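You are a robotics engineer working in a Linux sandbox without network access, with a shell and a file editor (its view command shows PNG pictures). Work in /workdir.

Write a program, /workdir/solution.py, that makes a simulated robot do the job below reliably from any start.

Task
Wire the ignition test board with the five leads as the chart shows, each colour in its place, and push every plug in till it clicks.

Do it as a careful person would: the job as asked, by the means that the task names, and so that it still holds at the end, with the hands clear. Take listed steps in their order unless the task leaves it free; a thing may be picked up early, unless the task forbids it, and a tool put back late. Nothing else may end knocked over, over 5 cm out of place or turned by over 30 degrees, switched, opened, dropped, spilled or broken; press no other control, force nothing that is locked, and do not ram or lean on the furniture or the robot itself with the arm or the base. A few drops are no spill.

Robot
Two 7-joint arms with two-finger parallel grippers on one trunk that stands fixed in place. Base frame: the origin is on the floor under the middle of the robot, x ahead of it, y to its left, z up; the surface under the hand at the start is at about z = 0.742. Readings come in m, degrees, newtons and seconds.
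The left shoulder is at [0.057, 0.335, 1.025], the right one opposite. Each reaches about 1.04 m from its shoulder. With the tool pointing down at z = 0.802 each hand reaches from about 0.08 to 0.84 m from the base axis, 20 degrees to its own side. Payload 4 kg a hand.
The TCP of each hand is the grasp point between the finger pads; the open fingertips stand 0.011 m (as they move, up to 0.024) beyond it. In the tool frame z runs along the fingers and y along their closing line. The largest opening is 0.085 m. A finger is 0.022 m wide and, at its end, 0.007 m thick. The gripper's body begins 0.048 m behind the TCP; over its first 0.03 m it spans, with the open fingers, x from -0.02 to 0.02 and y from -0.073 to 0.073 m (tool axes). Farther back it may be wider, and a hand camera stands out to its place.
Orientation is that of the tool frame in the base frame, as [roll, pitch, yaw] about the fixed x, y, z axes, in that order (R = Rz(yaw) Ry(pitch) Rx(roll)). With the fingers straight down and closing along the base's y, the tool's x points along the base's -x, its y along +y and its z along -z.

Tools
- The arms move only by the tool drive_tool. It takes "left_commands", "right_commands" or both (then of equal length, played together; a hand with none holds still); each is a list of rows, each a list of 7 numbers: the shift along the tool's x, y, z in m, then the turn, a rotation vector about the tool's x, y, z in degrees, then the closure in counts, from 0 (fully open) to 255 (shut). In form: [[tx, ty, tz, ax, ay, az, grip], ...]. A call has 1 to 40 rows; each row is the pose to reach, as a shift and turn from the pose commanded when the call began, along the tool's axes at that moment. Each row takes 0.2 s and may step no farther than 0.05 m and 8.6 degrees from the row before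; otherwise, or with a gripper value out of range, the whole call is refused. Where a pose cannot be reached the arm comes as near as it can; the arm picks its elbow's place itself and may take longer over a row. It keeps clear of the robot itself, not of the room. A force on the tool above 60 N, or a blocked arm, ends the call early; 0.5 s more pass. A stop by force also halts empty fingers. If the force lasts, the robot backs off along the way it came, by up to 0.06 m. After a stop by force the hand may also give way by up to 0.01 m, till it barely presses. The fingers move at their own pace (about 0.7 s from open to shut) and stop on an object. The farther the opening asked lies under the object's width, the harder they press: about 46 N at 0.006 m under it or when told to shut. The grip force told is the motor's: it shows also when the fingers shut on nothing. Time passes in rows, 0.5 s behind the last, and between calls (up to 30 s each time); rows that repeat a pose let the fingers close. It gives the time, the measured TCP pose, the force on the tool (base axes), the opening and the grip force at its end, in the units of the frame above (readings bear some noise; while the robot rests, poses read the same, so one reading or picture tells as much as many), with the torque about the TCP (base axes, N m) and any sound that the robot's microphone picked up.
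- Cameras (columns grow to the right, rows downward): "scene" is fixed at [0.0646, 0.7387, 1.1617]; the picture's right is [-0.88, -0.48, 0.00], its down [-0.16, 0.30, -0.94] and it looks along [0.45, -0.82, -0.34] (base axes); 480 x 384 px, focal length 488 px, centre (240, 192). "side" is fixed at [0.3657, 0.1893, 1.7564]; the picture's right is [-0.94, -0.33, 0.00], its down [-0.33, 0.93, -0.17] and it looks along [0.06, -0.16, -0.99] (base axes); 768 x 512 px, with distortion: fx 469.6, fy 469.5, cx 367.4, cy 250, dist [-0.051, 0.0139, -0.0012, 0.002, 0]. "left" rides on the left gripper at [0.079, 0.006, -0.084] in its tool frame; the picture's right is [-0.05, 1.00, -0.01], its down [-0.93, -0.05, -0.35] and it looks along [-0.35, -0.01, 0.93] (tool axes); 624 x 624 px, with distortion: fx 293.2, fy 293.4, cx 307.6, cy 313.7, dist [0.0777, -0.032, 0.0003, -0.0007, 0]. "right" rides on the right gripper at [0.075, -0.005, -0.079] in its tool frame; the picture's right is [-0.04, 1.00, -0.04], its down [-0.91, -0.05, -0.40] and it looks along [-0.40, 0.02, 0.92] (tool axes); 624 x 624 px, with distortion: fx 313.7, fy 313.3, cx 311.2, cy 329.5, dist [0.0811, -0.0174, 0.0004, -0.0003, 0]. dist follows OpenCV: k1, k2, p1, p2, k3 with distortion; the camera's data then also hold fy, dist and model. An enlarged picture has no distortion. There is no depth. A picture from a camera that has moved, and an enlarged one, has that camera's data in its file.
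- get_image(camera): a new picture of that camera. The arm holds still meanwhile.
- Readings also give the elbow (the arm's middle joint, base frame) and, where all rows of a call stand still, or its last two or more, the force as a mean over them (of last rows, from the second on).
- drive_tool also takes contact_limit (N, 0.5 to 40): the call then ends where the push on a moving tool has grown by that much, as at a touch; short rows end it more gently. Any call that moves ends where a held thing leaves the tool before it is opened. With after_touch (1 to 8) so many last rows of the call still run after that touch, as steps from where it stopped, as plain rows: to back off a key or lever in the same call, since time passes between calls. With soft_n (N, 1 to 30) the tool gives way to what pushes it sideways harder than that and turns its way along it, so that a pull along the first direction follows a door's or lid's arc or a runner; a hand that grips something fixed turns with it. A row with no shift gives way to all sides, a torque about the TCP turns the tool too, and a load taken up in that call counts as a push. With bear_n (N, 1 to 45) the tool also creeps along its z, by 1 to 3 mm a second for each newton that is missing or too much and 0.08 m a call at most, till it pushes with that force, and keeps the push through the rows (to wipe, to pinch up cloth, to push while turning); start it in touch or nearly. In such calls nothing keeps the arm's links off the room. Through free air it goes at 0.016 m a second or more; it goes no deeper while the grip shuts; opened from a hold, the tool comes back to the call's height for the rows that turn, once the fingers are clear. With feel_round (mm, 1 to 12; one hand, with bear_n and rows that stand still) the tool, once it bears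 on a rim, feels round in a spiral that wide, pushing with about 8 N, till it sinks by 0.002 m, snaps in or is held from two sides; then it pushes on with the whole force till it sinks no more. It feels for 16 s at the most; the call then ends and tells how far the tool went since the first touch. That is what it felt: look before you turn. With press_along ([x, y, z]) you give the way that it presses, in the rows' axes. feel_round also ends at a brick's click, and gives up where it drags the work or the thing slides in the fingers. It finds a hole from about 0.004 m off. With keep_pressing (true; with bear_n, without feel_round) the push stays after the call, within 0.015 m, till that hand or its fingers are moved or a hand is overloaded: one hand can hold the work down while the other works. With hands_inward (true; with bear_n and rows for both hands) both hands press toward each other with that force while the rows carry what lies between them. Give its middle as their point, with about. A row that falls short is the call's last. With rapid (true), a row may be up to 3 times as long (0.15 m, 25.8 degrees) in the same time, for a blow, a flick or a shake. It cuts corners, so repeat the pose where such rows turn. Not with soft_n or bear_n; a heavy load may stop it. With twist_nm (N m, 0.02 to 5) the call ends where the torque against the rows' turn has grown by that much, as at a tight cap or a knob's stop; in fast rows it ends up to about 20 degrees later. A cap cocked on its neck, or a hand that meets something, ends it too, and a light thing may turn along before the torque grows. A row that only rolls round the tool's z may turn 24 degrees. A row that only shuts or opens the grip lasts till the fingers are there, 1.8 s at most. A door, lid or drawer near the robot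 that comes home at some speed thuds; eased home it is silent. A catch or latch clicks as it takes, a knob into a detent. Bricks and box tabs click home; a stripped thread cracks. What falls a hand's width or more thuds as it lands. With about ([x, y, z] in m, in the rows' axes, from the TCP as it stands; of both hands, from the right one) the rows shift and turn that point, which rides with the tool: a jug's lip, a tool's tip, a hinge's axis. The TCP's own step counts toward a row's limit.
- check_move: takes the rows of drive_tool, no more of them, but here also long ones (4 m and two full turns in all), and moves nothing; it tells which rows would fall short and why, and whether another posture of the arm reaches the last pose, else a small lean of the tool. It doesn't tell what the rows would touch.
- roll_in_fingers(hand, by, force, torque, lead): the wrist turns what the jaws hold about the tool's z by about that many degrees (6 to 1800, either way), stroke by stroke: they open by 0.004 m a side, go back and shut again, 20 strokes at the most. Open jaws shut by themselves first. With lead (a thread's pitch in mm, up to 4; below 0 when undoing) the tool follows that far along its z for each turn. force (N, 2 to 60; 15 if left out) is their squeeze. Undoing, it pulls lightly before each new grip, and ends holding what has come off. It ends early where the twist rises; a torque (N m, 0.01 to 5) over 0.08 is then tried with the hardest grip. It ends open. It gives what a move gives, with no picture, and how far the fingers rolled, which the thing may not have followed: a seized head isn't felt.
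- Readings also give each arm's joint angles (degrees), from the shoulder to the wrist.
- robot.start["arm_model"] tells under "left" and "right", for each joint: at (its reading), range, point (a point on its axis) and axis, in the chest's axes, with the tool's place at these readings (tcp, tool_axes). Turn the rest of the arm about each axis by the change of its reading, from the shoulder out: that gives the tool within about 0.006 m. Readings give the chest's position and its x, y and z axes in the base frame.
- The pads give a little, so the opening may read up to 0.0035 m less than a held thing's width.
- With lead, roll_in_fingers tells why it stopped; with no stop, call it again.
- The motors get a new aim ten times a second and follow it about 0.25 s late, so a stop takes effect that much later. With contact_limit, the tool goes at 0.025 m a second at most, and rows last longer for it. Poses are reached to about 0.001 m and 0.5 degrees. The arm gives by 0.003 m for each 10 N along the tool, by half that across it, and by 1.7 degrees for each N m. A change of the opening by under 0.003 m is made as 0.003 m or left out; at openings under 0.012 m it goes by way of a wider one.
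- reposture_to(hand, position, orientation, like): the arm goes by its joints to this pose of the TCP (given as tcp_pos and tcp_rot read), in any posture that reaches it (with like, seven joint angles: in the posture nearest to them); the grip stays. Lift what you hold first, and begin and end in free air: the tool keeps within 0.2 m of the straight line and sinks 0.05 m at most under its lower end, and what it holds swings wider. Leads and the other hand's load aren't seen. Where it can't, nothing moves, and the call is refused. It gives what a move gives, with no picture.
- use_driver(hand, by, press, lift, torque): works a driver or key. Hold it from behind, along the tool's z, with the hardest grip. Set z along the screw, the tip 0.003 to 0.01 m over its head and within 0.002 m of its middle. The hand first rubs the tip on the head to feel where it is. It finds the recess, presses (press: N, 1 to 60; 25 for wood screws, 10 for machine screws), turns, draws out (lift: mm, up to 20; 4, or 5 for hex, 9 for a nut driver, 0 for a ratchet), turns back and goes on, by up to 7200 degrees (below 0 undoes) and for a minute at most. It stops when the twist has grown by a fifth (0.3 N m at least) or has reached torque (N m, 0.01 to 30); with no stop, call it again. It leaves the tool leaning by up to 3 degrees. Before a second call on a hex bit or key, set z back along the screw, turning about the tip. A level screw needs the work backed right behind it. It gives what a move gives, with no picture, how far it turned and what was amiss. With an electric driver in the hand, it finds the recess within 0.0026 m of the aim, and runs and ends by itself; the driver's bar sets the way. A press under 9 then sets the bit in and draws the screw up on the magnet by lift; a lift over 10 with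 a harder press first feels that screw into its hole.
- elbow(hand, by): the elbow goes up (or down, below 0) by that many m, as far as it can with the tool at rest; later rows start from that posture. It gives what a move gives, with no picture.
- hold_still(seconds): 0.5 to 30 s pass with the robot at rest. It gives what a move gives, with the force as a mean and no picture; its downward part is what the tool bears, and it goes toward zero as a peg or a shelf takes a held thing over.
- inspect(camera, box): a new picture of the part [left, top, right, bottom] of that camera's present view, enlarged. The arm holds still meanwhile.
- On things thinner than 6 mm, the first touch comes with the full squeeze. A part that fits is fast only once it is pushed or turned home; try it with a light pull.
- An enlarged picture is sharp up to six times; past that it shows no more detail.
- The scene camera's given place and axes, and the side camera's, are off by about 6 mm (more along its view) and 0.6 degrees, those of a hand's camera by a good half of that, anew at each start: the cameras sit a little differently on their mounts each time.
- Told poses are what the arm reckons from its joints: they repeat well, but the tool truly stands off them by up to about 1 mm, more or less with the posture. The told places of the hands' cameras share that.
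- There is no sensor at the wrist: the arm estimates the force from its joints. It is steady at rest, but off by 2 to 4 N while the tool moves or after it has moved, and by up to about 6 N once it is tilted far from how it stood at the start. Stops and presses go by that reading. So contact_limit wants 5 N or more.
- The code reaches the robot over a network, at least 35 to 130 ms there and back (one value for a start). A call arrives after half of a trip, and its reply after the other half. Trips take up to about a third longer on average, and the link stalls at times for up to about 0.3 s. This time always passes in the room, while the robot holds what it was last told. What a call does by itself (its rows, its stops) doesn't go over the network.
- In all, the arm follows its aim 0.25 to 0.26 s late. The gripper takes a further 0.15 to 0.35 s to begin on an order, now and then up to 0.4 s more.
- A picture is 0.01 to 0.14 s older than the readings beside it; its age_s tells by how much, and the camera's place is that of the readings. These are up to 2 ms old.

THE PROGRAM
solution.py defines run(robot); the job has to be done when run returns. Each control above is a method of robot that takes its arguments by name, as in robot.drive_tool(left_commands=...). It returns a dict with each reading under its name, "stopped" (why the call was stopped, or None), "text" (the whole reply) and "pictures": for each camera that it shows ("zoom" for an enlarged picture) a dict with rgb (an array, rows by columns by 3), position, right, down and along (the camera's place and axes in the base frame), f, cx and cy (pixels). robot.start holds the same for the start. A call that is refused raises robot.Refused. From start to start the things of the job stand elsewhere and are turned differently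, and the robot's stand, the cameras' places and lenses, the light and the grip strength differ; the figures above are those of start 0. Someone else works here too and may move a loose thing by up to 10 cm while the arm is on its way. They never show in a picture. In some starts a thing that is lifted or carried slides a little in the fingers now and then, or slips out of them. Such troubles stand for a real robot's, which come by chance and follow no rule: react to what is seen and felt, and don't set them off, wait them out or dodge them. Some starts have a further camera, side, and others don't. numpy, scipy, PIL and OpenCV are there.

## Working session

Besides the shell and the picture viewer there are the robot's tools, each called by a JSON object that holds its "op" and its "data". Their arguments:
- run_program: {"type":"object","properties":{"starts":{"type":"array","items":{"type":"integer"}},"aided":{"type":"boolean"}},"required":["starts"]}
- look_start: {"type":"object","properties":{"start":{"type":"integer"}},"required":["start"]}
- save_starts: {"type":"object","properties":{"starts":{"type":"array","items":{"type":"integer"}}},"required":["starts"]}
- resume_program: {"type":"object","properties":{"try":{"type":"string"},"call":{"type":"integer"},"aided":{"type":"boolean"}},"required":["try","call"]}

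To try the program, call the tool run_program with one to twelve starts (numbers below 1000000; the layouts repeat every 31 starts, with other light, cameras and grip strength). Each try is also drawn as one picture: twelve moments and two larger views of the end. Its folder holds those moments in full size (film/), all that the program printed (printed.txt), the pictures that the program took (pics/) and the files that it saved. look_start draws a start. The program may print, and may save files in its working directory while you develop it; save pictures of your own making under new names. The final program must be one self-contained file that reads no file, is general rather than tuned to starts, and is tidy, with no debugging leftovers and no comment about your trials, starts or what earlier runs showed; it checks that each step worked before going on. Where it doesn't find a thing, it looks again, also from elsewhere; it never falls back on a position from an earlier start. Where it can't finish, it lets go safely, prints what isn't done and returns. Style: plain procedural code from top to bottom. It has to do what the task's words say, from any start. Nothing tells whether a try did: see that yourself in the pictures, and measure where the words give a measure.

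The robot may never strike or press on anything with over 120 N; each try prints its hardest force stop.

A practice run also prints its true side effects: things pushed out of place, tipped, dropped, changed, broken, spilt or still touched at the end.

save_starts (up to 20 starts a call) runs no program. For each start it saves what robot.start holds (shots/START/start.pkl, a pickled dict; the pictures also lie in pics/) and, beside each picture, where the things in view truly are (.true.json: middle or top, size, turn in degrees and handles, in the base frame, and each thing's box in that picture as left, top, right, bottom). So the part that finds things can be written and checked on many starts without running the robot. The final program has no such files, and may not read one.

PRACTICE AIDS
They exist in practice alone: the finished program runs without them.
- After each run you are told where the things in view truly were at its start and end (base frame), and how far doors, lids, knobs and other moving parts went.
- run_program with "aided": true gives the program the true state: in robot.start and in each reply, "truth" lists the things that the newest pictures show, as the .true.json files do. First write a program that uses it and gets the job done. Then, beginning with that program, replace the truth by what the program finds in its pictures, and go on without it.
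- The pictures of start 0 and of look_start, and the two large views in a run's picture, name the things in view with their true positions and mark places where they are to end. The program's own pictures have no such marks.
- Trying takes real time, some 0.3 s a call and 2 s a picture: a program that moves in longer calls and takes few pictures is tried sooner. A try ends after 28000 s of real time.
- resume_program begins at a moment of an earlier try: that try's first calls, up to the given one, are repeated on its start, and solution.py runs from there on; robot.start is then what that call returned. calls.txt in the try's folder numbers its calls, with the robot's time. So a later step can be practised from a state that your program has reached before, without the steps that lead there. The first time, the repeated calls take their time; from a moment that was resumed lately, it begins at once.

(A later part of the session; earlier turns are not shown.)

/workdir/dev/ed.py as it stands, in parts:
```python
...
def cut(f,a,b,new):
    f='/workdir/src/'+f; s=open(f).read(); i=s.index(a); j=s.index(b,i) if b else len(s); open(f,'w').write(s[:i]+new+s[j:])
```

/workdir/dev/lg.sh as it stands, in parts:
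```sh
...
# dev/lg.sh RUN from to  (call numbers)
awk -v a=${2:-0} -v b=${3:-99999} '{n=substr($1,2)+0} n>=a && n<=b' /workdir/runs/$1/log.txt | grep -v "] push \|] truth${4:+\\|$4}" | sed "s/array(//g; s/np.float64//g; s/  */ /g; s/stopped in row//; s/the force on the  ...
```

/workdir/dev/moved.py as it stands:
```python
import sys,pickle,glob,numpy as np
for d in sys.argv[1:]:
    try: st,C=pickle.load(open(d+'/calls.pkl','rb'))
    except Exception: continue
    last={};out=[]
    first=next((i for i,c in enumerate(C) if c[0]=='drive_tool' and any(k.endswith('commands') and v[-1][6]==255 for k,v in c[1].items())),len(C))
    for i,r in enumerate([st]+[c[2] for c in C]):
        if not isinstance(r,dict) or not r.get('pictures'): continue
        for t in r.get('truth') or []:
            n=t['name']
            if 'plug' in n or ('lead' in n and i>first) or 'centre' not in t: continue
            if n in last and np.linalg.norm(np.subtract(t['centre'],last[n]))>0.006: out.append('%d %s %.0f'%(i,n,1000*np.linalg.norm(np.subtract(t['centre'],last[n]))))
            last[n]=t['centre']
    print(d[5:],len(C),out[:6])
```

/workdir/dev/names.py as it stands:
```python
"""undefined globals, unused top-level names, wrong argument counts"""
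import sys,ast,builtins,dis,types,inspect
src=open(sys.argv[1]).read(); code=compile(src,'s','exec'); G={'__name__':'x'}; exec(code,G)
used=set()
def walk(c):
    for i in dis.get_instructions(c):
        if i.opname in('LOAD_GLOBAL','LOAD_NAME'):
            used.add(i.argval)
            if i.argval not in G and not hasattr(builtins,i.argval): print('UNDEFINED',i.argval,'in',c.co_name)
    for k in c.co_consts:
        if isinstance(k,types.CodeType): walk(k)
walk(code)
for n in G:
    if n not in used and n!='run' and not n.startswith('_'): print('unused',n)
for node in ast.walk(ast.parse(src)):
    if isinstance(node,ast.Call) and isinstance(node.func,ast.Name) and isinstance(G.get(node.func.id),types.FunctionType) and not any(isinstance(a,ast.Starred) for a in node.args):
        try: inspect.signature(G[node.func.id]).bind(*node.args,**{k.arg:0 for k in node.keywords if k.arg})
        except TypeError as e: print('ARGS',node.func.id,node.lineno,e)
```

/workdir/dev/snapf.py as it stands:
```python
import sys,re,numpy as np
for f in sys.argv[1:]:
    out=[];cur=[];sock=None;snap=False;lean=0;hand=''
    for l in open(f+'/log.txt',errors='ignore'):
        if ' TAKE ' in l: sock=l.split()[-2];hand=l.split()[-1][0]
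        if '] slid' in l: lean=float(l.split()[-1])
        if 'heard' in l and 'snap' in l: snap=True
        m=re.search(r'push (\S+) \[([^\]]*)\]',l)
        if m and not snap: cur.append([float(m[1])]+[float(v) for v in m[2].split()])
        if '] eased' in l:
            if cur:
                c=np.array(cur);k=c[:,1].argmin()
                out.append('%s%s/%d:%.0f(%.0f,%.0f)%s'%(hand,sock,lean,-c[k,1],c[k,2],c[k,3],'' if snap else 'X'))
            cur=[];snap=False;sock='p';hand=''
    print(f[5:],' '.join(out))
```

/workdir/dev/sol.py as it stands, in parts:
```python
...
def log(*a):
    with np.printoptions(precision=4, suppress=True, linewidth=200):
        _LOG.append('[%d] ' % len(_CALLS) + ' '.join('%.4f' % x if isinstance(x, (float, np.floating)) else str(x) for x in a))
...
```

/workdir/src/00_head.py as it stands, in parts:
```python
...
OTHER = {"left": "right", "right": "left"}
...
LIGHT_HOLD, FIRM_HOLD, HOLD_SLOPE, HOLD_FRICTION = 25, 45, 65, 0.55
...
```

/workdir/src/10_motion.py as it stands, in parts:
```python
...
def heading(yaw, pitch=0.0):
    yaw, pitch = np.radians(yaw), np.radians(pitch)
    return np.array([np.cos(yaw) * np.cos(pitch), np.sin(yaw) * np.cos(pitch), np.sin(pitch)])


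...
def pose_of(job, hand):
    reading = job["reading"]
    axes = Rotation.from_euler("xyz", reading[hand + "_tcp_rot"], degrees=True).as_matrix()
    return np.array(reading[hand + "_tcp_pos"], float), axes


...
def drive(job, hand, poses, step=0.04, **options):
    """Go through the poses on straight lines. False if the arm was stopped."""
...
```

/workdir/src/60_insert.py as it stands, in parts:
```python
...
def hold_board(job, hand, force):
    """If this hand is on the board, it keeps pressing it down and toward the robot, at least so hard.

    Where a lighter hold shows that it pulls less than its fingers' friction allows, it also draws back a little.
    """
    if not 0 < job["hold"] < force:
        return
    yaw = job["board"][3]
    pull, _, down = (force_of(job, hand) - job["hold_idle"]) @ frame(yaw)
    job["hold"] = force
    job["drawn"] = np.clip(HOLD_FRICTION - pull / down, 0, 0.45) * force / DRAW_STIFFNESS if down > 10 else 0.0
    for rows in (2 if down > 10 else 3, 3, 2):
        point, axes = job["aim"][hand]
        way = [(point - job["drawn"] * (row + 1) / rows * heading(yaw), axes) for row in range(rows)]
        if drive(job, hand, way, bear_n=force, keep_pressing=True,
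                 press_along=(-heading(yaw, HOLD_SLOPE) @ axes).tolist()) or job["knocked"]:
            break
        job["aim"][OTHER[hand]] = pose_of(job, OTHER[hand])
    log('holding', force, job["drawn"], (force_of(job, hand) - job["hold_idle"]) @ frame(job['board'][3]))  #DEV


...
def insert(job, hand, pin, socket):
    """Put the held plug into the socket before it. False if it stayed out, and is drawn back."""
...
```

```bash
cd /workdir && python3 - <<'E'
import sys; sys.path.insert(0,'dev')
from ed import *
cut('60_insert.py','''    for rows in (2 if down > 10 else 3, 3, 2):''','''    log('holding', force, job["drawn"]''','''    for rows in (1 if down > 10 else 3, 4, 3):
        point, axes = job["aim"][hand]
        if drive(job, hand, [(point - job["drawn"] * heading(yaw), axes)] * rows, bear_n=force, keep_pressing=True,
                 press_along=(-heading(yaw, HOLD_SLOPE) @ axes).tolist()) or job["knocked"]:
            break
        job["drawn"], job["aim"][OTHER[hand]] = 0.0, pose_of(job, OTHER[hand])
''')
E
sed -n '/^def hold_board/,/^def pin_place/p' src/60_insert.py; ./test.sh t/lim.py
```

```text
def hold_board(job, hand, force):
    """If this hand is on the board, it keeps pressing it down and toward the robot, at least so hard.

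    Where a lighter hold shows that it pulls less than its fingers' friction allows, it also draws back a little.
    """
    if not 0 < job["hold"] < force:
        return
    yaw = job["board"][3]
    pull, _, down = (force_of(job, hand) - job["hold_idle"]) @ frame(yaw)
    job["hold"] = force
    job["drawn"] = np.clip(HOLD_FRICTION - pull / down, 0, 0.45) * force / DRAW_STIFFNESS if down > 10 else 0.0
    for rows in (1 if down > 10 else 3, 4, 3):
        point, axes = job["aim"][hand]
        if drive(job, hand, [(point - job["drawn"] * heading(yaw), axes)] * rows, bear_n=force, keep_pressing=True,
                 press_along=(-heading(yaw, HOLD_SLOPE) @ axes).tolist()) or job["knocked"]:
            break
        job["drawn"], job["aim"][OTHER[hand]] = 0.0, pose_of(job, OTHER[hand])
    log('holding', force, job["drawn"], (force_of(job, hand) - job["hold_idle"]) @ frame(job['board'][3]))  #DEV


def pin_place(job, hand, pin, socket):
```

{"op": "run_program", "data": {"starts": [21,102,126,18], "aided": true}}

```text
start 21: the program ran to its end; ended at 1919 s after 1174 calls; force stops 0; side effects: none; picture: runs/060_start21/film.png
truly, at the start (base frame, m): red lead middle [0.362, 0.011, 0.735]; red plug middle [0.469, -0.046, 0.737], turned -137.0 degrees; red plug middle [0.435, -0.062, 0.737], turned -110.0 degrees; orange lead middle [0.334, -0.254, 0.734]; orange plug middle [0.443, -0.273, 0.737], turned -114.0 degrees; orange plug middle [0.439, -0.234, 0.737], turned -83.0 degrees; green lead middle [0.276, 0.192, 0.733]; green plug middle [0.384, 0.198, 0.737], turned -85.0 degrees; green plug middle [0.392, 0.17, 0.737], turned -87.0 degrees; blue lead middle [0.358, -0.17, 0.733]; blue plug middle [0.45, -0.185, 0.737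], turned -121.0 degrees; blue plug middle [0.474, -0.226, 0.737], turned -117.0 degrees; yellow lead middle [0.397, 0.05, 0.733]; yellow plug middle [0.478, 0.13, 0.737], turned -69.0 degrees; yellow plug middle [0.529, 0.028, 0.737], turned -91.0 degrees; ignition test board middle [0.605, -0.108, 0.806], turned -95.0 degrees
truly, at the end (base frame, m): red lead middle [0.348, -0.215, 0.744]; red plug middle [0.469, -0.225, 0.759], turned -119.0 degrees; red plug middle [0.425, -0.303, 0.759], turned -119.0 degrees; orange lead middle [0.401, -0.142, 0.744]; orange plug middle [0.488, -0.193, 0.759], turned -119.0 degrees; orange plug middle [0.512, -0.147, 0.759], turned -120.0 degrees; green lead middle [0.395, -0.145, 0.743]; green plug middle [0.531, -0.115, 0.759], turned -119.0 degrees; green plug middle [0.444, -0.27, 0.759], turned -120.0 degrees; blue lead middle [0.503, 0.038, 0.745]; blue plug middle [0.568, -0.049, 0.759], turned -120.0 degrees; blue plug middle [0.617, 0.042, 0.759], turned -119.0 degrees; yellow lead middle [0.524, 0.093, 0.742]; yellow plug middle [0.651, 0.099, 0.759], turned -119.0 degrees; yellow plug middle [0.586, -0.016, 0.759], turned -119.0 degrees; dowel sleeve middle [0.415, 0.423, 0.749], turned -47.0 degrees
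10 of 10 plugs are home.

start 102: the program ran to its end; ended at 1530 s after 831 calls; force stops 0; side effects: none; picture: runs/060_start102/film.png
truly, at the start (base frame, m): red lead middle [0.353, -0.156, 0.738]; red plug middle [0.457, -0.132, 0.741], turned -68.0 degrees; red plug middle [0.458, -0.113, 0.741], turned -68.0 degrees; orange lead middle [0.302, -0.359, 0.737]; orange plug middle [0.424, -0.325, 0.741], turned -84.0 degrees; orange plug middle [0.402, -0.413, 0.741], turned -103.0 degrees; green lead middle [0.417, 0.053, 0.739]; green plug middle [0.517, 0.082, 0.741], turned -98.0 degrees; green plug middle [0.537, 0.028, 0.741], turned -81.0 degrees; blue lead middle [0.377, -0.221, 0.737]; blue plug middle [0.492, -0.209, 0.741], turned -97.0 degrees; blue plug middle [0.485, -0.261, 0.741], turned -97.0 degrees; yellow lead middle [0.407, 0.014, 0.737]; yellow plug middle [0.502, -0.05, 0.741], turned -127.0 degrees; yellow plug middle [0.491, -0.059, 0.741], turned -122.0 degrees; ignition test board middle [0.635, -0.23, 0.809], turned -94.0 degrees
truly, at the end (base frame, m): red lead middle [0.458, -0.395, 0.746]; red plug middle [0.565, -0.37, 0.763], turned -101.0 degrees; red plug middle [0.547, -0.456, 0.763], turned -102.0 degrees; orange lead middle [0.471, -0.299, 0.752]; orange plug middle [0.573, -0.334, 0.763], turned -101.0 degrees; orange plug middle [0.582, -0.284, 0.763], turned -101.0 degrees; green lead middle [0.471, -0.326, 0.753]; green plug middle [0.556, -0.42, 0.763], turned 79.0 degrees; green plug middle [0.59, -0.248, 0.763], turned -101.0 degrees; blue lead middle [0.515, -0.113, 0.747]; blue plug middle [0.604, -0.175, 0.763], turned -102.0 degrees; blue plug middle [0.623, -0.076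, 0.763], turned -101.0 degrees; yellow lead middle [0.52, -0.048, 0.751]; yellow plug middle [0.611, -0.139, 0.762], turned 79.0 degrees; yellow plug middle [0.636, -0.012, 0.763], turned 79.0 degrees; dowel sleeve middle [0.434, 0.396, 0.753], turned -85.0 degrees
10 of 10 plugs are home.

start 126: the program ran to its end; ended at 1388 s after 831 calls; force stops 0; side effects: none; picture: runs/060_start126/film.png
truly, at the start (base frame, m): red lead middle [0.428, -0.086, 0.746]; red plug middle [0.524, -0.126, 0.748], turned -133.0 degrees; red plug middle [0.513, -0.175, 0.748], turned -138.0 degrees; orange lead middle [0.323, -0.304, 0.744]; orange plug middle [0.455, -0.298, 0.748], turned -102.0 degrees; orange plug middle [0.41, -0.34, 0.748], turned -88.0 degrees; green lead middle [0.466, 0.043, 0.744]; green plug middle [0.549, 0.147, 0.748], turned -40.0 degrees; green plug middle [0.567, 0.054, 0.748], turned -37.0 degrees; blue lead middle [0.416, -0.176, 0.744]; blue plug middle [0.485, -0.276, 0.748], turned -161.0 degrees; blue plug middle [0.451, -0.27, 0.748], turned -132.0 degrees; yellow lead middle [0.399, -0.018, 0.745]; yellow plug middle [0.529, -0.029, 0.748], turned -104.0 degrees; yellow plug middle [0.478, -0.029, 0.748], turned -81.0 degrees; ignition test board middle [0.613, -0.134, 0.816], turned -97.0 degrees
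truly, at the end (base frame, m): red lead middle [0.434, -0.307, 0.753]; red plug middle [0.549, -0.277, 0.77], turned -97.0 degrees; red plug middle [0.538, -0.364, 0.77], turned -97.0 degrees; orange lead middle [0.458, -0.2, 0.758]; orange plug middle [0.558, -0.189, 0.77], turned -97.0 degrees; orange plug middle [0.552, -0.239, 0.77], turned -97.0 degrees; green lead middle [0.451, -0.216, 0.753]; green plug middle [0.562, -0.152, 0.77], turned -97.0 degrees; green plug middle [0.542, -0.327, 0.77], turned -98.0 degrees; blue lead middle [0.482, 0.0, 0.758]; blue plug middle [0.573, -0.078, 0.77], turned -97.0 degrees; blue plug middle [0.585, 0.023, 0.77], turned -97.0 degrees; yellow lead middle [0.509, 0.071, 0.764]; yellow plug middle [0.577, -0.041, 0.77], turned -97.0 degrees; yellow plug middle [0.592, 0.088, 0.77], turned -69.0 degrees; dowel sleeve middle [0.44, 0.412, 0.76], turned -131.0 degrees
10 of 10 plugs are home.

start 18: the program ran to its end; ended at 1282 s after 687 calls; force stops 0; side effects: none; picture: runs/060_start18/film.png
truly, at the start (base frame, m): red lead middle [0.507, -0.05, 0.737]; red plug middle [0.599, 0.038, 0.74], turned -52.0 degrees; red plug middle [0.615, -0.042, 0.74], turned -58.0 degrees; orange lead middle [0.5, -0.269, 0.737]; orange plug middle [0.602, -0.197, 0.74], turned -66.0 degrees; orange plug middle [0.611, -0.322, 0.74], turned -123.0 degrees; green lead middle [0.597, 0.242, 0.738]; green plug middle [0.696, 0.296, 0.74], turned -66.0 degrees; green plug middle [0.663, 0.322, 0.74], turned -17.0 degrees; blue lead middle [0.552, -0.125, 0.737]; blue plug middle [0.645, -0.036, 0.74], turned -37.0 degrees; blue plug middle [0.664, -0.163, 0.74], turned -87.0 degrees; yellow lead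 middle [0.422, 0.083, 0.737]; yellow plug middle [0.534, 0.063, 0.74], turned -120.0 degrees; yellow plug middle [0.527, 0.047, 0.74], turned -97.0 degrees; long head nut middle [0.521, 0.414, 0.758], turned -82.0 degrees
truly, at the end (base frame, m): red lead middle [0.626, -0.259, 0.747]; red plug middle [0.724, -0.19, 0.763], turned -76.0 degrees; red plug middle [0.745, -0.277, 0.763], turned -76.0 degrees; orange lead middle [0.605, -0.151, 0.746]; orange plug middle [0.714, -0.153, 0.763], turned -76.0 degrees; orange plug middle [0.702, -0.103, 0.763], turned -76.0 degrees; green lead middle [0.664, -0.167, 0.764]; green plug middle [0.737, -0.24, 0.763], turned 103.0 degrees; green plug middle [0.692, -0.066, 0.763], turned -76.0 degrees; blue lead middle [0.56, 0.042, 0.757]; blue plug middle [0.674, 0.008, 0.763], turned -76.0 degrees; blue plug middle [0.648, 0.109, 0.763], turned -64.0 degrees; yellow lead middle [0.55, 0.082, 0.757]; yellow plug middle [0.664, 0.044, 0.762], turned -156.0 degrees; yellow plug middle [0.632, 0.173, 0.763], turned -75.0 degrees; head washer middle [0.463, 0.406, 0.753], turned -82.0 degrees
10 of 10 plugs are home.
```

```bash
cd /workdir && python3 dev/snapf.py runs/060*; python3 dev/moved.py runs/060*; for r in runs/060*; do echo $r; grep -a "was blocked\|holding 45\|gives" $r/log.txt | sed "s/stopped in row//; s/the arm was blocked.*/BLOCKED/; s/  */ /g; s/\([1-9][0-9]*\.[0-9]\)[0-9]*/\1/g; s/holding 45//" | cut -c1-60 | tr '\n' ';'; echo; done
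```

```text
060_start102 r7/7:20(-2,8) r6/7:25(-3,6) r10/8:23(2,7) r8/7:22(1,9) r5/8:28(-4,8) r9/9:22(-0,5) r3/7:21(-3,4) l1/9:37(10,11) l0/9:31(8,8) r2/9:32(-9,9)
060_start126 l2/8:28(7,6) l0/7:24(3,9) r7/7:28(-3,7) r6/7:22(-4,4) r3/4:19(-4,5) l1/9:28(6,5) r8/9:15(-2,4) r10/7:28(-0,7) r5/7:23(-4,5) r9/7:22(-2,5)
060_start18 r7/8:23(-1,4) r6/7:36(-2,8) r8/8:23(-2,7) r10/5:23(-2,6) l3/4:15(4,3) l1/8:23(9,8) l5/13:34(15,8) r9/9:18(-2,4) l0/7:17(4,5) l2/10:27(6,5)
060_start21 l0/9:35(6,12)X p/9:30(3,9) l2/8:31(8,10) l5/7:19(4,6) r9/7:30(-3,8) r8/8:28(-3,6) r10/8:29(-1,6) r3/7:30(-7,8) l1/8:25(6,6)X p/8:29(3,8)X p/8:21(4,5)X p/8:26(4,6)X r7/7:26(-4,3) r6/7:29(-6,5)
060_start102 831 ['13 dowel sleeve 50', '20 dowel sleeve 99', '604 ignition test board 15', '649 dowel sleeve 99', '721 ignition test board 8', '765 dowel sleeve 99']
060_start126 831 []
060_start18 687 []
060_start21 1174 ['244 ignition test board 8']
runs/060_start102
[578] gives way 1 6.8 0;[587]  0.0073 [22.1 4.5 28.2 ];[697] gives way 0 7.2 0;[705]  0.0096 [20.4 0.9195 23.5 ];[800]  0.0135 [15.3 2.7 24.5 ];
runs/060_start126
[189] gives way 0 15.5 0;[198]  0.0079 [18.0 -0.4305 28.4 ];[476] gives way 1 21.8 0;[485]  0.0091 [20.5 2.6 26.7 ];[619] gives way 10 19.4 0;[628]  0.0059 [18.8 -3.8 26. ];[761] gives way 9 16.0 0;[771]  0.0058 [16.0 -1.9 25.6 ];
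runs/060_start18

runs/060_start21
[101] gives way 0 15.8 0;[110]  0.0069 [17.5 -1.9 30. ];[166]  0.0096 [20.3 -0.8925 28.8 ];[221] gives way 2 17.4 0;[230]  0.0120 [21.3 -2.4 28. ];[445] gives way 9 12.4 0;[454]  0.0025 [11.7 -0.2852 23.5 ];[537]  0.0069 [19.6 -4.6 22.3 ];[595]  0.0094 [18.7 -4.4 20.8 ];[674]  0.0050 [18.8 -2.2 23.3 ];[732]  0.0117 [19.4 -2.3 26.9 ];[795]  0.0084 [17.6 -2.6 30.4 ];[857]  0.0090 [17.6 -4.3 30.1 ];[917]  0.0085 [16.4 -3.8 28.5 ];[1083]  0.0038 [19.8 -2.5 24.2 ];[1142]  0.0041 [20.1 -3.6 22.5 ];
```

```bash
cd /workdir && ls && ls src dev && wc -l src/*.py && cat build.sh && diff -r src dev/src_v10 | head -200
```

```text
__pycache__
build.sh
dev
mont.py
pics
runs
shots
solution.py
src
start0
t
test.sh
v
dev:
90_main_tmp1.py
base.py
both.py
calls.py
cam.py
col.pkl
colstat.py
ed.py
entry.py
lg.sh
moved.py
names.py
pl.sh
push.py
push2.py
resume.py
row.py
rp.py
scenes.py
snapf.py
sol.py
sol_v5.py
sol_v6.py
solution_v10.py
solution_v10_final_10of10.py
src_old
src_v10
src_v11
src_v2
src_v3
src_v4
src_v5
src_v6
src_v7
src_v8
src_v9
story.py
wrap.py

src:
00_head.py
10_motion.py
20_camera.py
30_board.py
40_leads.py
50_grip.py
60_insert.py
90_main.py
   49 src/00_head.py
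  196 src/10_motion.py
  139 src/20_camera.py
  215 src/30_board.py
  410 src/40_leads.py
  423 src/50_grip.py
  357 src/60_insert.py
  188 src/90_main.py
 1977 total
#!/bin/bash
# ./build.sh dev|final
cd /workdir
if [ "$1" = final ]; then cat src/*.py | grep -v '#DEV$' > solution.py; else cat src/*.py dev/wrap.py > solution.py; fi
cat src/*.py dev/wrap.py > dev/sol.py
python3 -m py_compile solution.py
python3 dev/names.py solution.py
diff -r src/00_head.py dev/src_v10/00_head.py
41c41
< WRIST_NEAREST, WRIST_REACH = 0.238, UPPER_ARM + FOREARM
---
> WRIST_REACH = UPPER_ARM + FOREARM
43,44c43,44
< PUSH_STIFFNESS, HOLD_STIFFNESS, DRAW_STIFFNESS = 1800, 1000, 1500
< LIGHT_HOLD, FIRM_HOLD, HOLD_SLOPE, HOLD_FRICTION = 25, 45, 65, 0.55
---
> PUSH_STIFFNESS, HOLD_STIFFNESS = 1800, 1000
> LIGHT_HOLD, FIRM_HOLD, HOLD_SLOPE = 25, 45, 65
diff -r src/10_motion.py dev/src_v10/10_motion.py
118,121d117
< def can_grip_at(job, hand, pose):
<     return WRIST_NEAREST + 0.008 < stretch(job, hand, pose) < WRIST_REACH - 0.012
< 
< 
diff -r src/50_grip.py dev/src_v10/50_grip.py
84c84
<             if not can_grip_at(job, hand, pose) or board_clearance(job, hand_at(pose)) < 0.002:
---
>             if stretch(job, hand, pose) > WRIST_REACH - 0.012 or board_clearance(job, hand_at(pose)) < 0.002:
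121c121
<             if (not can_turn_to(job, hand, low, yaw) or not can_grip_at(job, hand, pose)
---
>             if (not can_turn_to(job, hand, low, yaw) or stretch(job, hand, pose) > WRIST_REACH - 0.012
160,161c160
<         away = np.linalg.norm((spots - job["shoulder"][hand])[:, :2], axis=1)
<         cost += 20 * np.abs(away - np.clip(away, 0.32, 0.68))
---
>         cost += 20 * np.maximum(np.linalg.norm((spots - job["shoulder"][hand])[:, :2], axis=1) - 0.68, 0)
diff -r src/60_insert.py dev/src_v10/60_insert.py
77d76
<                 job["hold_idle"], job["drawn"] = force_of(job, hand), 0.0
82,85c81
<     """If this hand is on the board, it keeps pressing it down and toward the robot, at least so hard.
< 
<     Where a lighter hold shows that it pulls less than its fingers' friction allows, it also draws back a little.
<     """
---
>     """If this hand is on the board, it keeps pressing it down and toward the robot, at least so hard."""
88,89d83
<     yaw = job["board"][3]
<     pull, _, down = (force_of(job, hand) - job["hold_idle"]) @ frame(yaw)
91,95c85,88
<     job["drawn"] = np.clip(HOLD_FRICTION - pull / down, 0, 0.45) * force / DRAW_STIFFNESS if down > 10 else 0.0
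<     for rows in (1 if down > 10 else 3, 4, 3):
<         point, axes = job["aim"][hand]
<         if drive(job, hand, [(point - job["drawn"] * heading(yaw), axes)] * rows, bear_n=force, keep_pressing=True,
<                  press_along=(-heading(yaw, HOLD_SLOPE) @ axes).tolist()) or job["knocked"]:
---
>     for rows in (3, 3, 2):
>         way = -heading(job["board"][3], HOLD_SLOPE) @ job["aim"][hand][1]
>         if drive(job, hand, [job["aim"][hand]] * rows, bear_n=force, keep_pressing=True,
>                  press_along=way.tolist()) or job["knocked"]:
97,98c90
<         job["drawn"], job["aim"][OTHER[hand]] = 0.0, pose_of(job, OTHER[hand])
<     log('holding', force, job["drawn"], (force_of(job, hand) - job["hold_idle"]) @ frame(job['board'][3]))  #DEV
---
>     log('holding', force, force_of(job, hand) @ frame(job['board'][3]))  #DEV
131,132c123
<     away = (heading(job["board"][3], HOLD_SLOPE) * job["hold"] / HOLD_STIFFNESS
<             + heading(job["board"][3]) * job["drawn"])
---
>     away = heading(job["board"][3], HOLD_SLOPE) * job["hold"] / HOLD_STIFFNESS
155c146
<         log('push %.1f' % (depth * 1000), np.round((force_of(job, hand) - idle) @ frame(job['board'][3]), 1), np.round((force_of(job, OTHER[hand]) - job.get('hold_idle', 0)) @ frame(job['board'][3])) if job['hold'] else '')  #DEV
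---
>         log('push %.1f' % (depth * 1000), np.round((force_of(job, hand) - idle) @ frame(job['board'][3]), 1))  #DEV
158c149
<         if force > 12 and not home:
---
>         if force > 18:
188c179
<         hold_board(job, helper, LIGHT_HOLD)
---
>         hold_board(job, helper, FIRM_HOLD if socket in job["seated"] else LIGHT_HOLD)
```

```bash
cd /workdir && cat src/00_head.py src/10_motion.py
```

```text
"""Wire the ignition test board as its chart shows.

The hand cameras are calibrated on the fingers, find the row of sockets and read the chart. Each
plug is then measured from several sides, gripped across its body, lined up with its socket and
pushed in, stroke by stroke, till it clicks; where the board gives way, the other hand holds it.
Plugs that can't be gripped are first drawn clear by their cords. Last, every seat is looked over.
"""
import itertools

import cv2
import numpy as np
from scipy import ndimage
from scipy.optimize import least_squares
from scipy.spatial import cKDTree
from scipy.spatial.transform import Rotation

SIDES = {"left": 1.0, "right": -1.0}
OTHER = {"left": "right", "right": "left"}
UP = np.array([0.0, 0.0, 1.0])
HUES = {"red": 2.0, "orange": 25.0, "yellow": 49.0, "green": 124.0, "blue": 221.0}
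COLOURS = list(HUES)

# Shapes in metres at nominal size; the true size follows from the sockets' spacing.
SOCKETS = np.array([260, 190, 120, 80, 40, 0, -40, -95, -135, -190, -230]) / 1000
SOCKET_HEIGHT = 0.030
BODY_HALF, BODY_RADIUS, BODY_ROUND = 0.013, 0.006, 0.002
PIN_LENGTH, PIN_RADIUS = 0.015, 0.0018
ON_RIM, PAST_RIM, PAST_SEAT = 0.0025, 0.0045, PIN_LENGTH + 0.003
TAIL_LENGTH, TAIL_RADII = 0.010, (0.0042, 0.003)
CORD_RADIUS, HANGING_LENGTH = 0.0018, 0.435
ROUGH_TABLE_Z = 0.742
# The case and the five parts on it, in the board's frame: (from, to).
BOARD_BOXES = np.array([[[0, -265, -900], [120, 316, 66]], [[46, -264, -900], [112, -156, 160]],
                        [[60, -135, -900], [100, -95, 100]], [[42, -3, -900], [107, 83, 93]],
                        [[68, 163, -900], [92, 217, 93]], [[41, 240, -900], [100, 283, 118]]]) / 1000
CASE, PARTS = BOARD_BOXES[0], BOARD_BOXES[1:]

# The robot.
FINGERTIP, PAD_HALF, PAD_THICK = 0.024, 0.011, 0.007
UPPER_ARM, FOREARM, WRIST_TO_TCP = 0.42, 0.302, 0.31
WRIST_NEAREST, WRIST_REACH = 0.238, UPPER_ARM + FOREARM
TRAVEL_HEIGHT = ROUGH_TABLE_Z + 0.215
PUSH_STIFFNESS, HOLD_STIFFNESS, DRAW_STIFFNESS = 1800, 1000, 1500
LIGHT_HOLD, FIRM_HOLD, HOLD_SLOPE, HOLD_FRICTION = 25, 45, 65, 0.55
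PAD_EDGES = np.array([[[11, 44.22, -25], [11, 44.22, 3]], [[11, 49.26, -25], [11, 49.26, 3]],
                      [[11, 42.65, -25], [11, 42.65, 3]], [[-11, 42.65, -25], [-11, 42.65, 3]],
                      [[11, 45, -26.6], [11, 48.5, -26.6]], [[10, 42.65, -26.6], [-10, 42.65, -26.6]],
                      [[3, 42.65, 10.86], [-3, 42.65, 10.86]]]) / 1000
POSTURE = [-35, 30, -55, 100, -145, -60, -40]


# ---------------------------------------------------------------- moving

def heading(yaw, pitch=0.0):
    yaw, pitch = np.radians(yaw), np.radians(pitch)
    return np.array([np.cos(yaw) * np.cos(pitch), np.sin(yaw) * np.cos(pitch), np.sin(pitch)])


def wrap(angle):
    return (angle + 180.0) % 360.0 - 180.0


def yaw_of(direction):
    return np.degrees(np.arctan2(direction[1], direction[0]))


def frame(yaw, pitch=0.0, roll=0.0):
    """Axes with x along the heading (pitch raises it), y to its left and z up."""
    return Rotation.from_euler("ZYX", [yaw, -pitch, roll], degrees=True).as_matrix()


def tool_axes(yaw, tilt):
    """Fingers down and closing across the heading; the hand leans back by tilt."""
    return frame(yaw, tilt) @ np.diag([-1.0, 1.0, -1.0])


def axes_between(first, second, part):
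    """The tool's axes part of the way, turning by way of straight ahead rather than the shortest way."""
    angles = np.array([[yaw_of(-axes[:, 0]), np.degrees(np.arcsin(-axes[2, 0]))] for axes in (first, second)])
    return tool_axes(*(angles[0] + part * (angles[1] - angles[0])))


def turn_between(first, second):
    return Rotation.from_matrix(first.T @ second).as_rotvec(degrees=True)


def pose_of(job, hand):
    reading = job["reading"]
    axes = Rotation.from_euler("xyz", reading[hand + "_tcp_rot"], degrees=True).as_matrix()
    return np.array(reading[hand + "_tcp_pos"], float), axes


def force_of(job, hand):
    return np.array(job["reading"][hand + "_contact_force"], float)


def row_to(origin, pose, grip):
    shift = origin[1].T @ (pose[0] - origin[0])
    return [*shift.tolist(), *turn_between(origin[1], pose[1]).tolist(), grip]


def drive(job, hand, poses, step=0.04, **options):
    """Go through the poses on straight lines. False if the arm was stopped."""
    path = [job["aim"][hand]]
    for point, axes in poses:
        begin, begin_axes = path[-1]
        turn = turn_between(begin_axes, axes)
        count = int(np.ceil(max(np.linalg.norm(point - begin) / step, np.linalg.norm(turn) / 8, 1)))
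        for part in np.arange(1, count + 1) / count:
            turned = Rotation.from_rotvec(turn * part, degrees=True).as_matrix()
            path.append((begin + (point - begin) * part, begin_axes @ turned))
    for first in range(1, len(path), 40):
        piece = path[first:first + 40]
        rows = [row_to(job["aim"][hand], pose, job["grip"][hand]) for pose in piece]
        job["reading"] = job["robot"].drive_tool(**{hand + "_commands": rows}, **options)
        job["heard"] += str(job["reading"].get("heard", ""))
        if job["reading"]["stopped"]:
            job["knocked"] |= "passed its limit" in job["reading"]["stopped"]
            job["aim"][hand] = pose_of(job, hand)
            return False
        job["aim"][hand] = piece[-1]
    return True


def is_at(job, hand, pose):
    point, axes = pose_of(job, hand)
    return (np.linalg.norm(point - pose[0]) < 0.004
            and np.linalg.norm(turn_between(axes, pose[1])) < 1.5)


def move(job, hand, poses, step=0.04, **options):
    """A drive through free air. False if the hand didn't arrive."""
    for way in (poses, poses[-1:]):
        if not drive(job, hand, way, step, **options):
            return False
        if is_at(job, hand, poses[-1]):
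            return True
        job["aim"][hand] = pose_of(job, hand)
    return False


def trim(job, hand, point, offset, within):
    """Correct the hand's place till the tool's point at offset stands at point."""
    for _ in range(3):
        tcp, axes = pose_of(job, hand)
        error = point - tcp - axes @ offset
        if np.linalg.norm(error) < within:
            return
        drive(job, hand, [(job["aim"][hand][0] + 0.8 * error, job["aim"][hand][1])])


def closure(opening):
    return int(np.clip(np.interp(opening, [0, 0.0215, 0.0353, 0.085], [255, 190, 150, 0]), 0, 255))


def set_opening(job, hand, opening):
    job["grip"][hand] = closure(opening)
    drive(job, hand, [job["aim"][hand]] * 2)
    return job["reading"][hand + "_width"]


def stretch(job, hand, pose):
    """How far the wrist is from the shoulder."""
    return np.linalg.norm(pose[0] - WRIST_TO_TCP * pose[1][:, 2] - job["shoulder"][hand])


def can_grip_at(job, hand, pose):
    return WRIST_NEAREST + 0.008 < stretch(job, hand, pose) < WRIST_REACH - 0.012


def can_follow(job, hand, poses):
    rows = [row_to(job["aim"][hand], pose, job["grip"][hand]) for pose in poses]
    try:
        return "fall short" not in job["robot"].check_move(**{hand + "_commands": rows})["text"]
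    except job["robot"].Refused:
        return False


def rest_pose(hand):
    return np.array([0.44, 0.42 * SIDES[hand], ROUGH_TABLE_Z + 0.28]), tool_axes(0, 0)


def reset_posture(job, hand):
    """Take the posture with the wrist turned over, which lets the hand turn far both ways."""
    for x, y, z in ((0.44, 0.36, 0.30), (0.38, 0.30, 0.34), (0.48, 0.25, 0.34)):
        try:
            job["reading"] = job["robot"].reposture_to(
                hand=hand, position=[x, y * SIDES[hand], ROUGH_TABLE_Z + z],
                orientation=[180, 0, 180], like=POSTURE)
        except job["robot"].Refused:
            continue
        job["aim"][hand] = pose_of(job, hand)
        return True
    return False


def is_cramped(job, hand):
    joints = job["reading"][hand + "_joint angles"]
    return joints[1] < 3 or not -140 < joints[2] < 30 or joints[5] > 0


def within_reach(job, hand, pose):
    """The pose, drawn toward the shoulder as far as the arm's length asks."""
    point, axes = pose
    while stretch(job, hand, (point, axes)) > WRIST_REACH - 0.005:
        point = point - 0.002 * heading(yaw_of(point - job["shoulder"][hand]))
    return point, axes


def unfolded(job, hand, tip, axes):
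    """A pose for the fingertips, leaning back less where the arm would have to fold over its shoulder."""
    elbow = job["shoulder"][hand] + UPPER_ARM * UP
    while axes[2, 0] < 0.1 and np.linalg.norm(tip - (FINGERTIP + WRIST_TO_TCP) * axes[:, 2] - elbow) < FOREARM:
        axes = axes @ Rotation.from_euler("y", 2, degrees=True).as_matrix()
    return within_reach(job, hand, (tip - FINGERTIP * axes[:, 2], axes))


def raised(job, hand, pose, height):
    return within_reach(job, hand, (np.maximum(pose[0], [-9, -9, height]), pose[1]))


def travel(job, hand, pose):
    """Bring the empty hand to a pose, over all that stands on the table."""
    if stretch(job, hand, pose) > WRIST_REACH:
        return False
    for again in (True, False):
        way = [raised(job, hand, job["aim"][hand], TRAVEL_HEIGHT), raised(job, hand, pose, TRAVEL_HEIGHT), pose]
        yaws = [yaw_of(-axes[:, 0]) for _, axes in way[:2]]
        if abs(yaws[0] - yaws[1]) > 120:
            way.insert(1, ((way[0][0] + way[1][0]) / 2, tool_axes(np.mean(yaws), 0)))
        if not is_cramped(job, hand) and can_follow(job, hand, way) and move(job, hand, way):
            return True
        if again:
            move(job, hand, [raised(job, hand, job["aim"][hand], TRAVEL_HEIGHT + 0.05)])
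            reset_posture(job, hand)
    log('travel failed', hand, pose[0])  #DEV
    return False


def rest(job, hand):
    if not is_at(job, hand, rest_pose(hand)):
        travel(job, hand, rest_pose(hand))
        if job["reading"][hand + "_joint angles"][2] < -95:
            reset_posture(job, hand)
            move(job, hand, [rest_pose(hand)])
```

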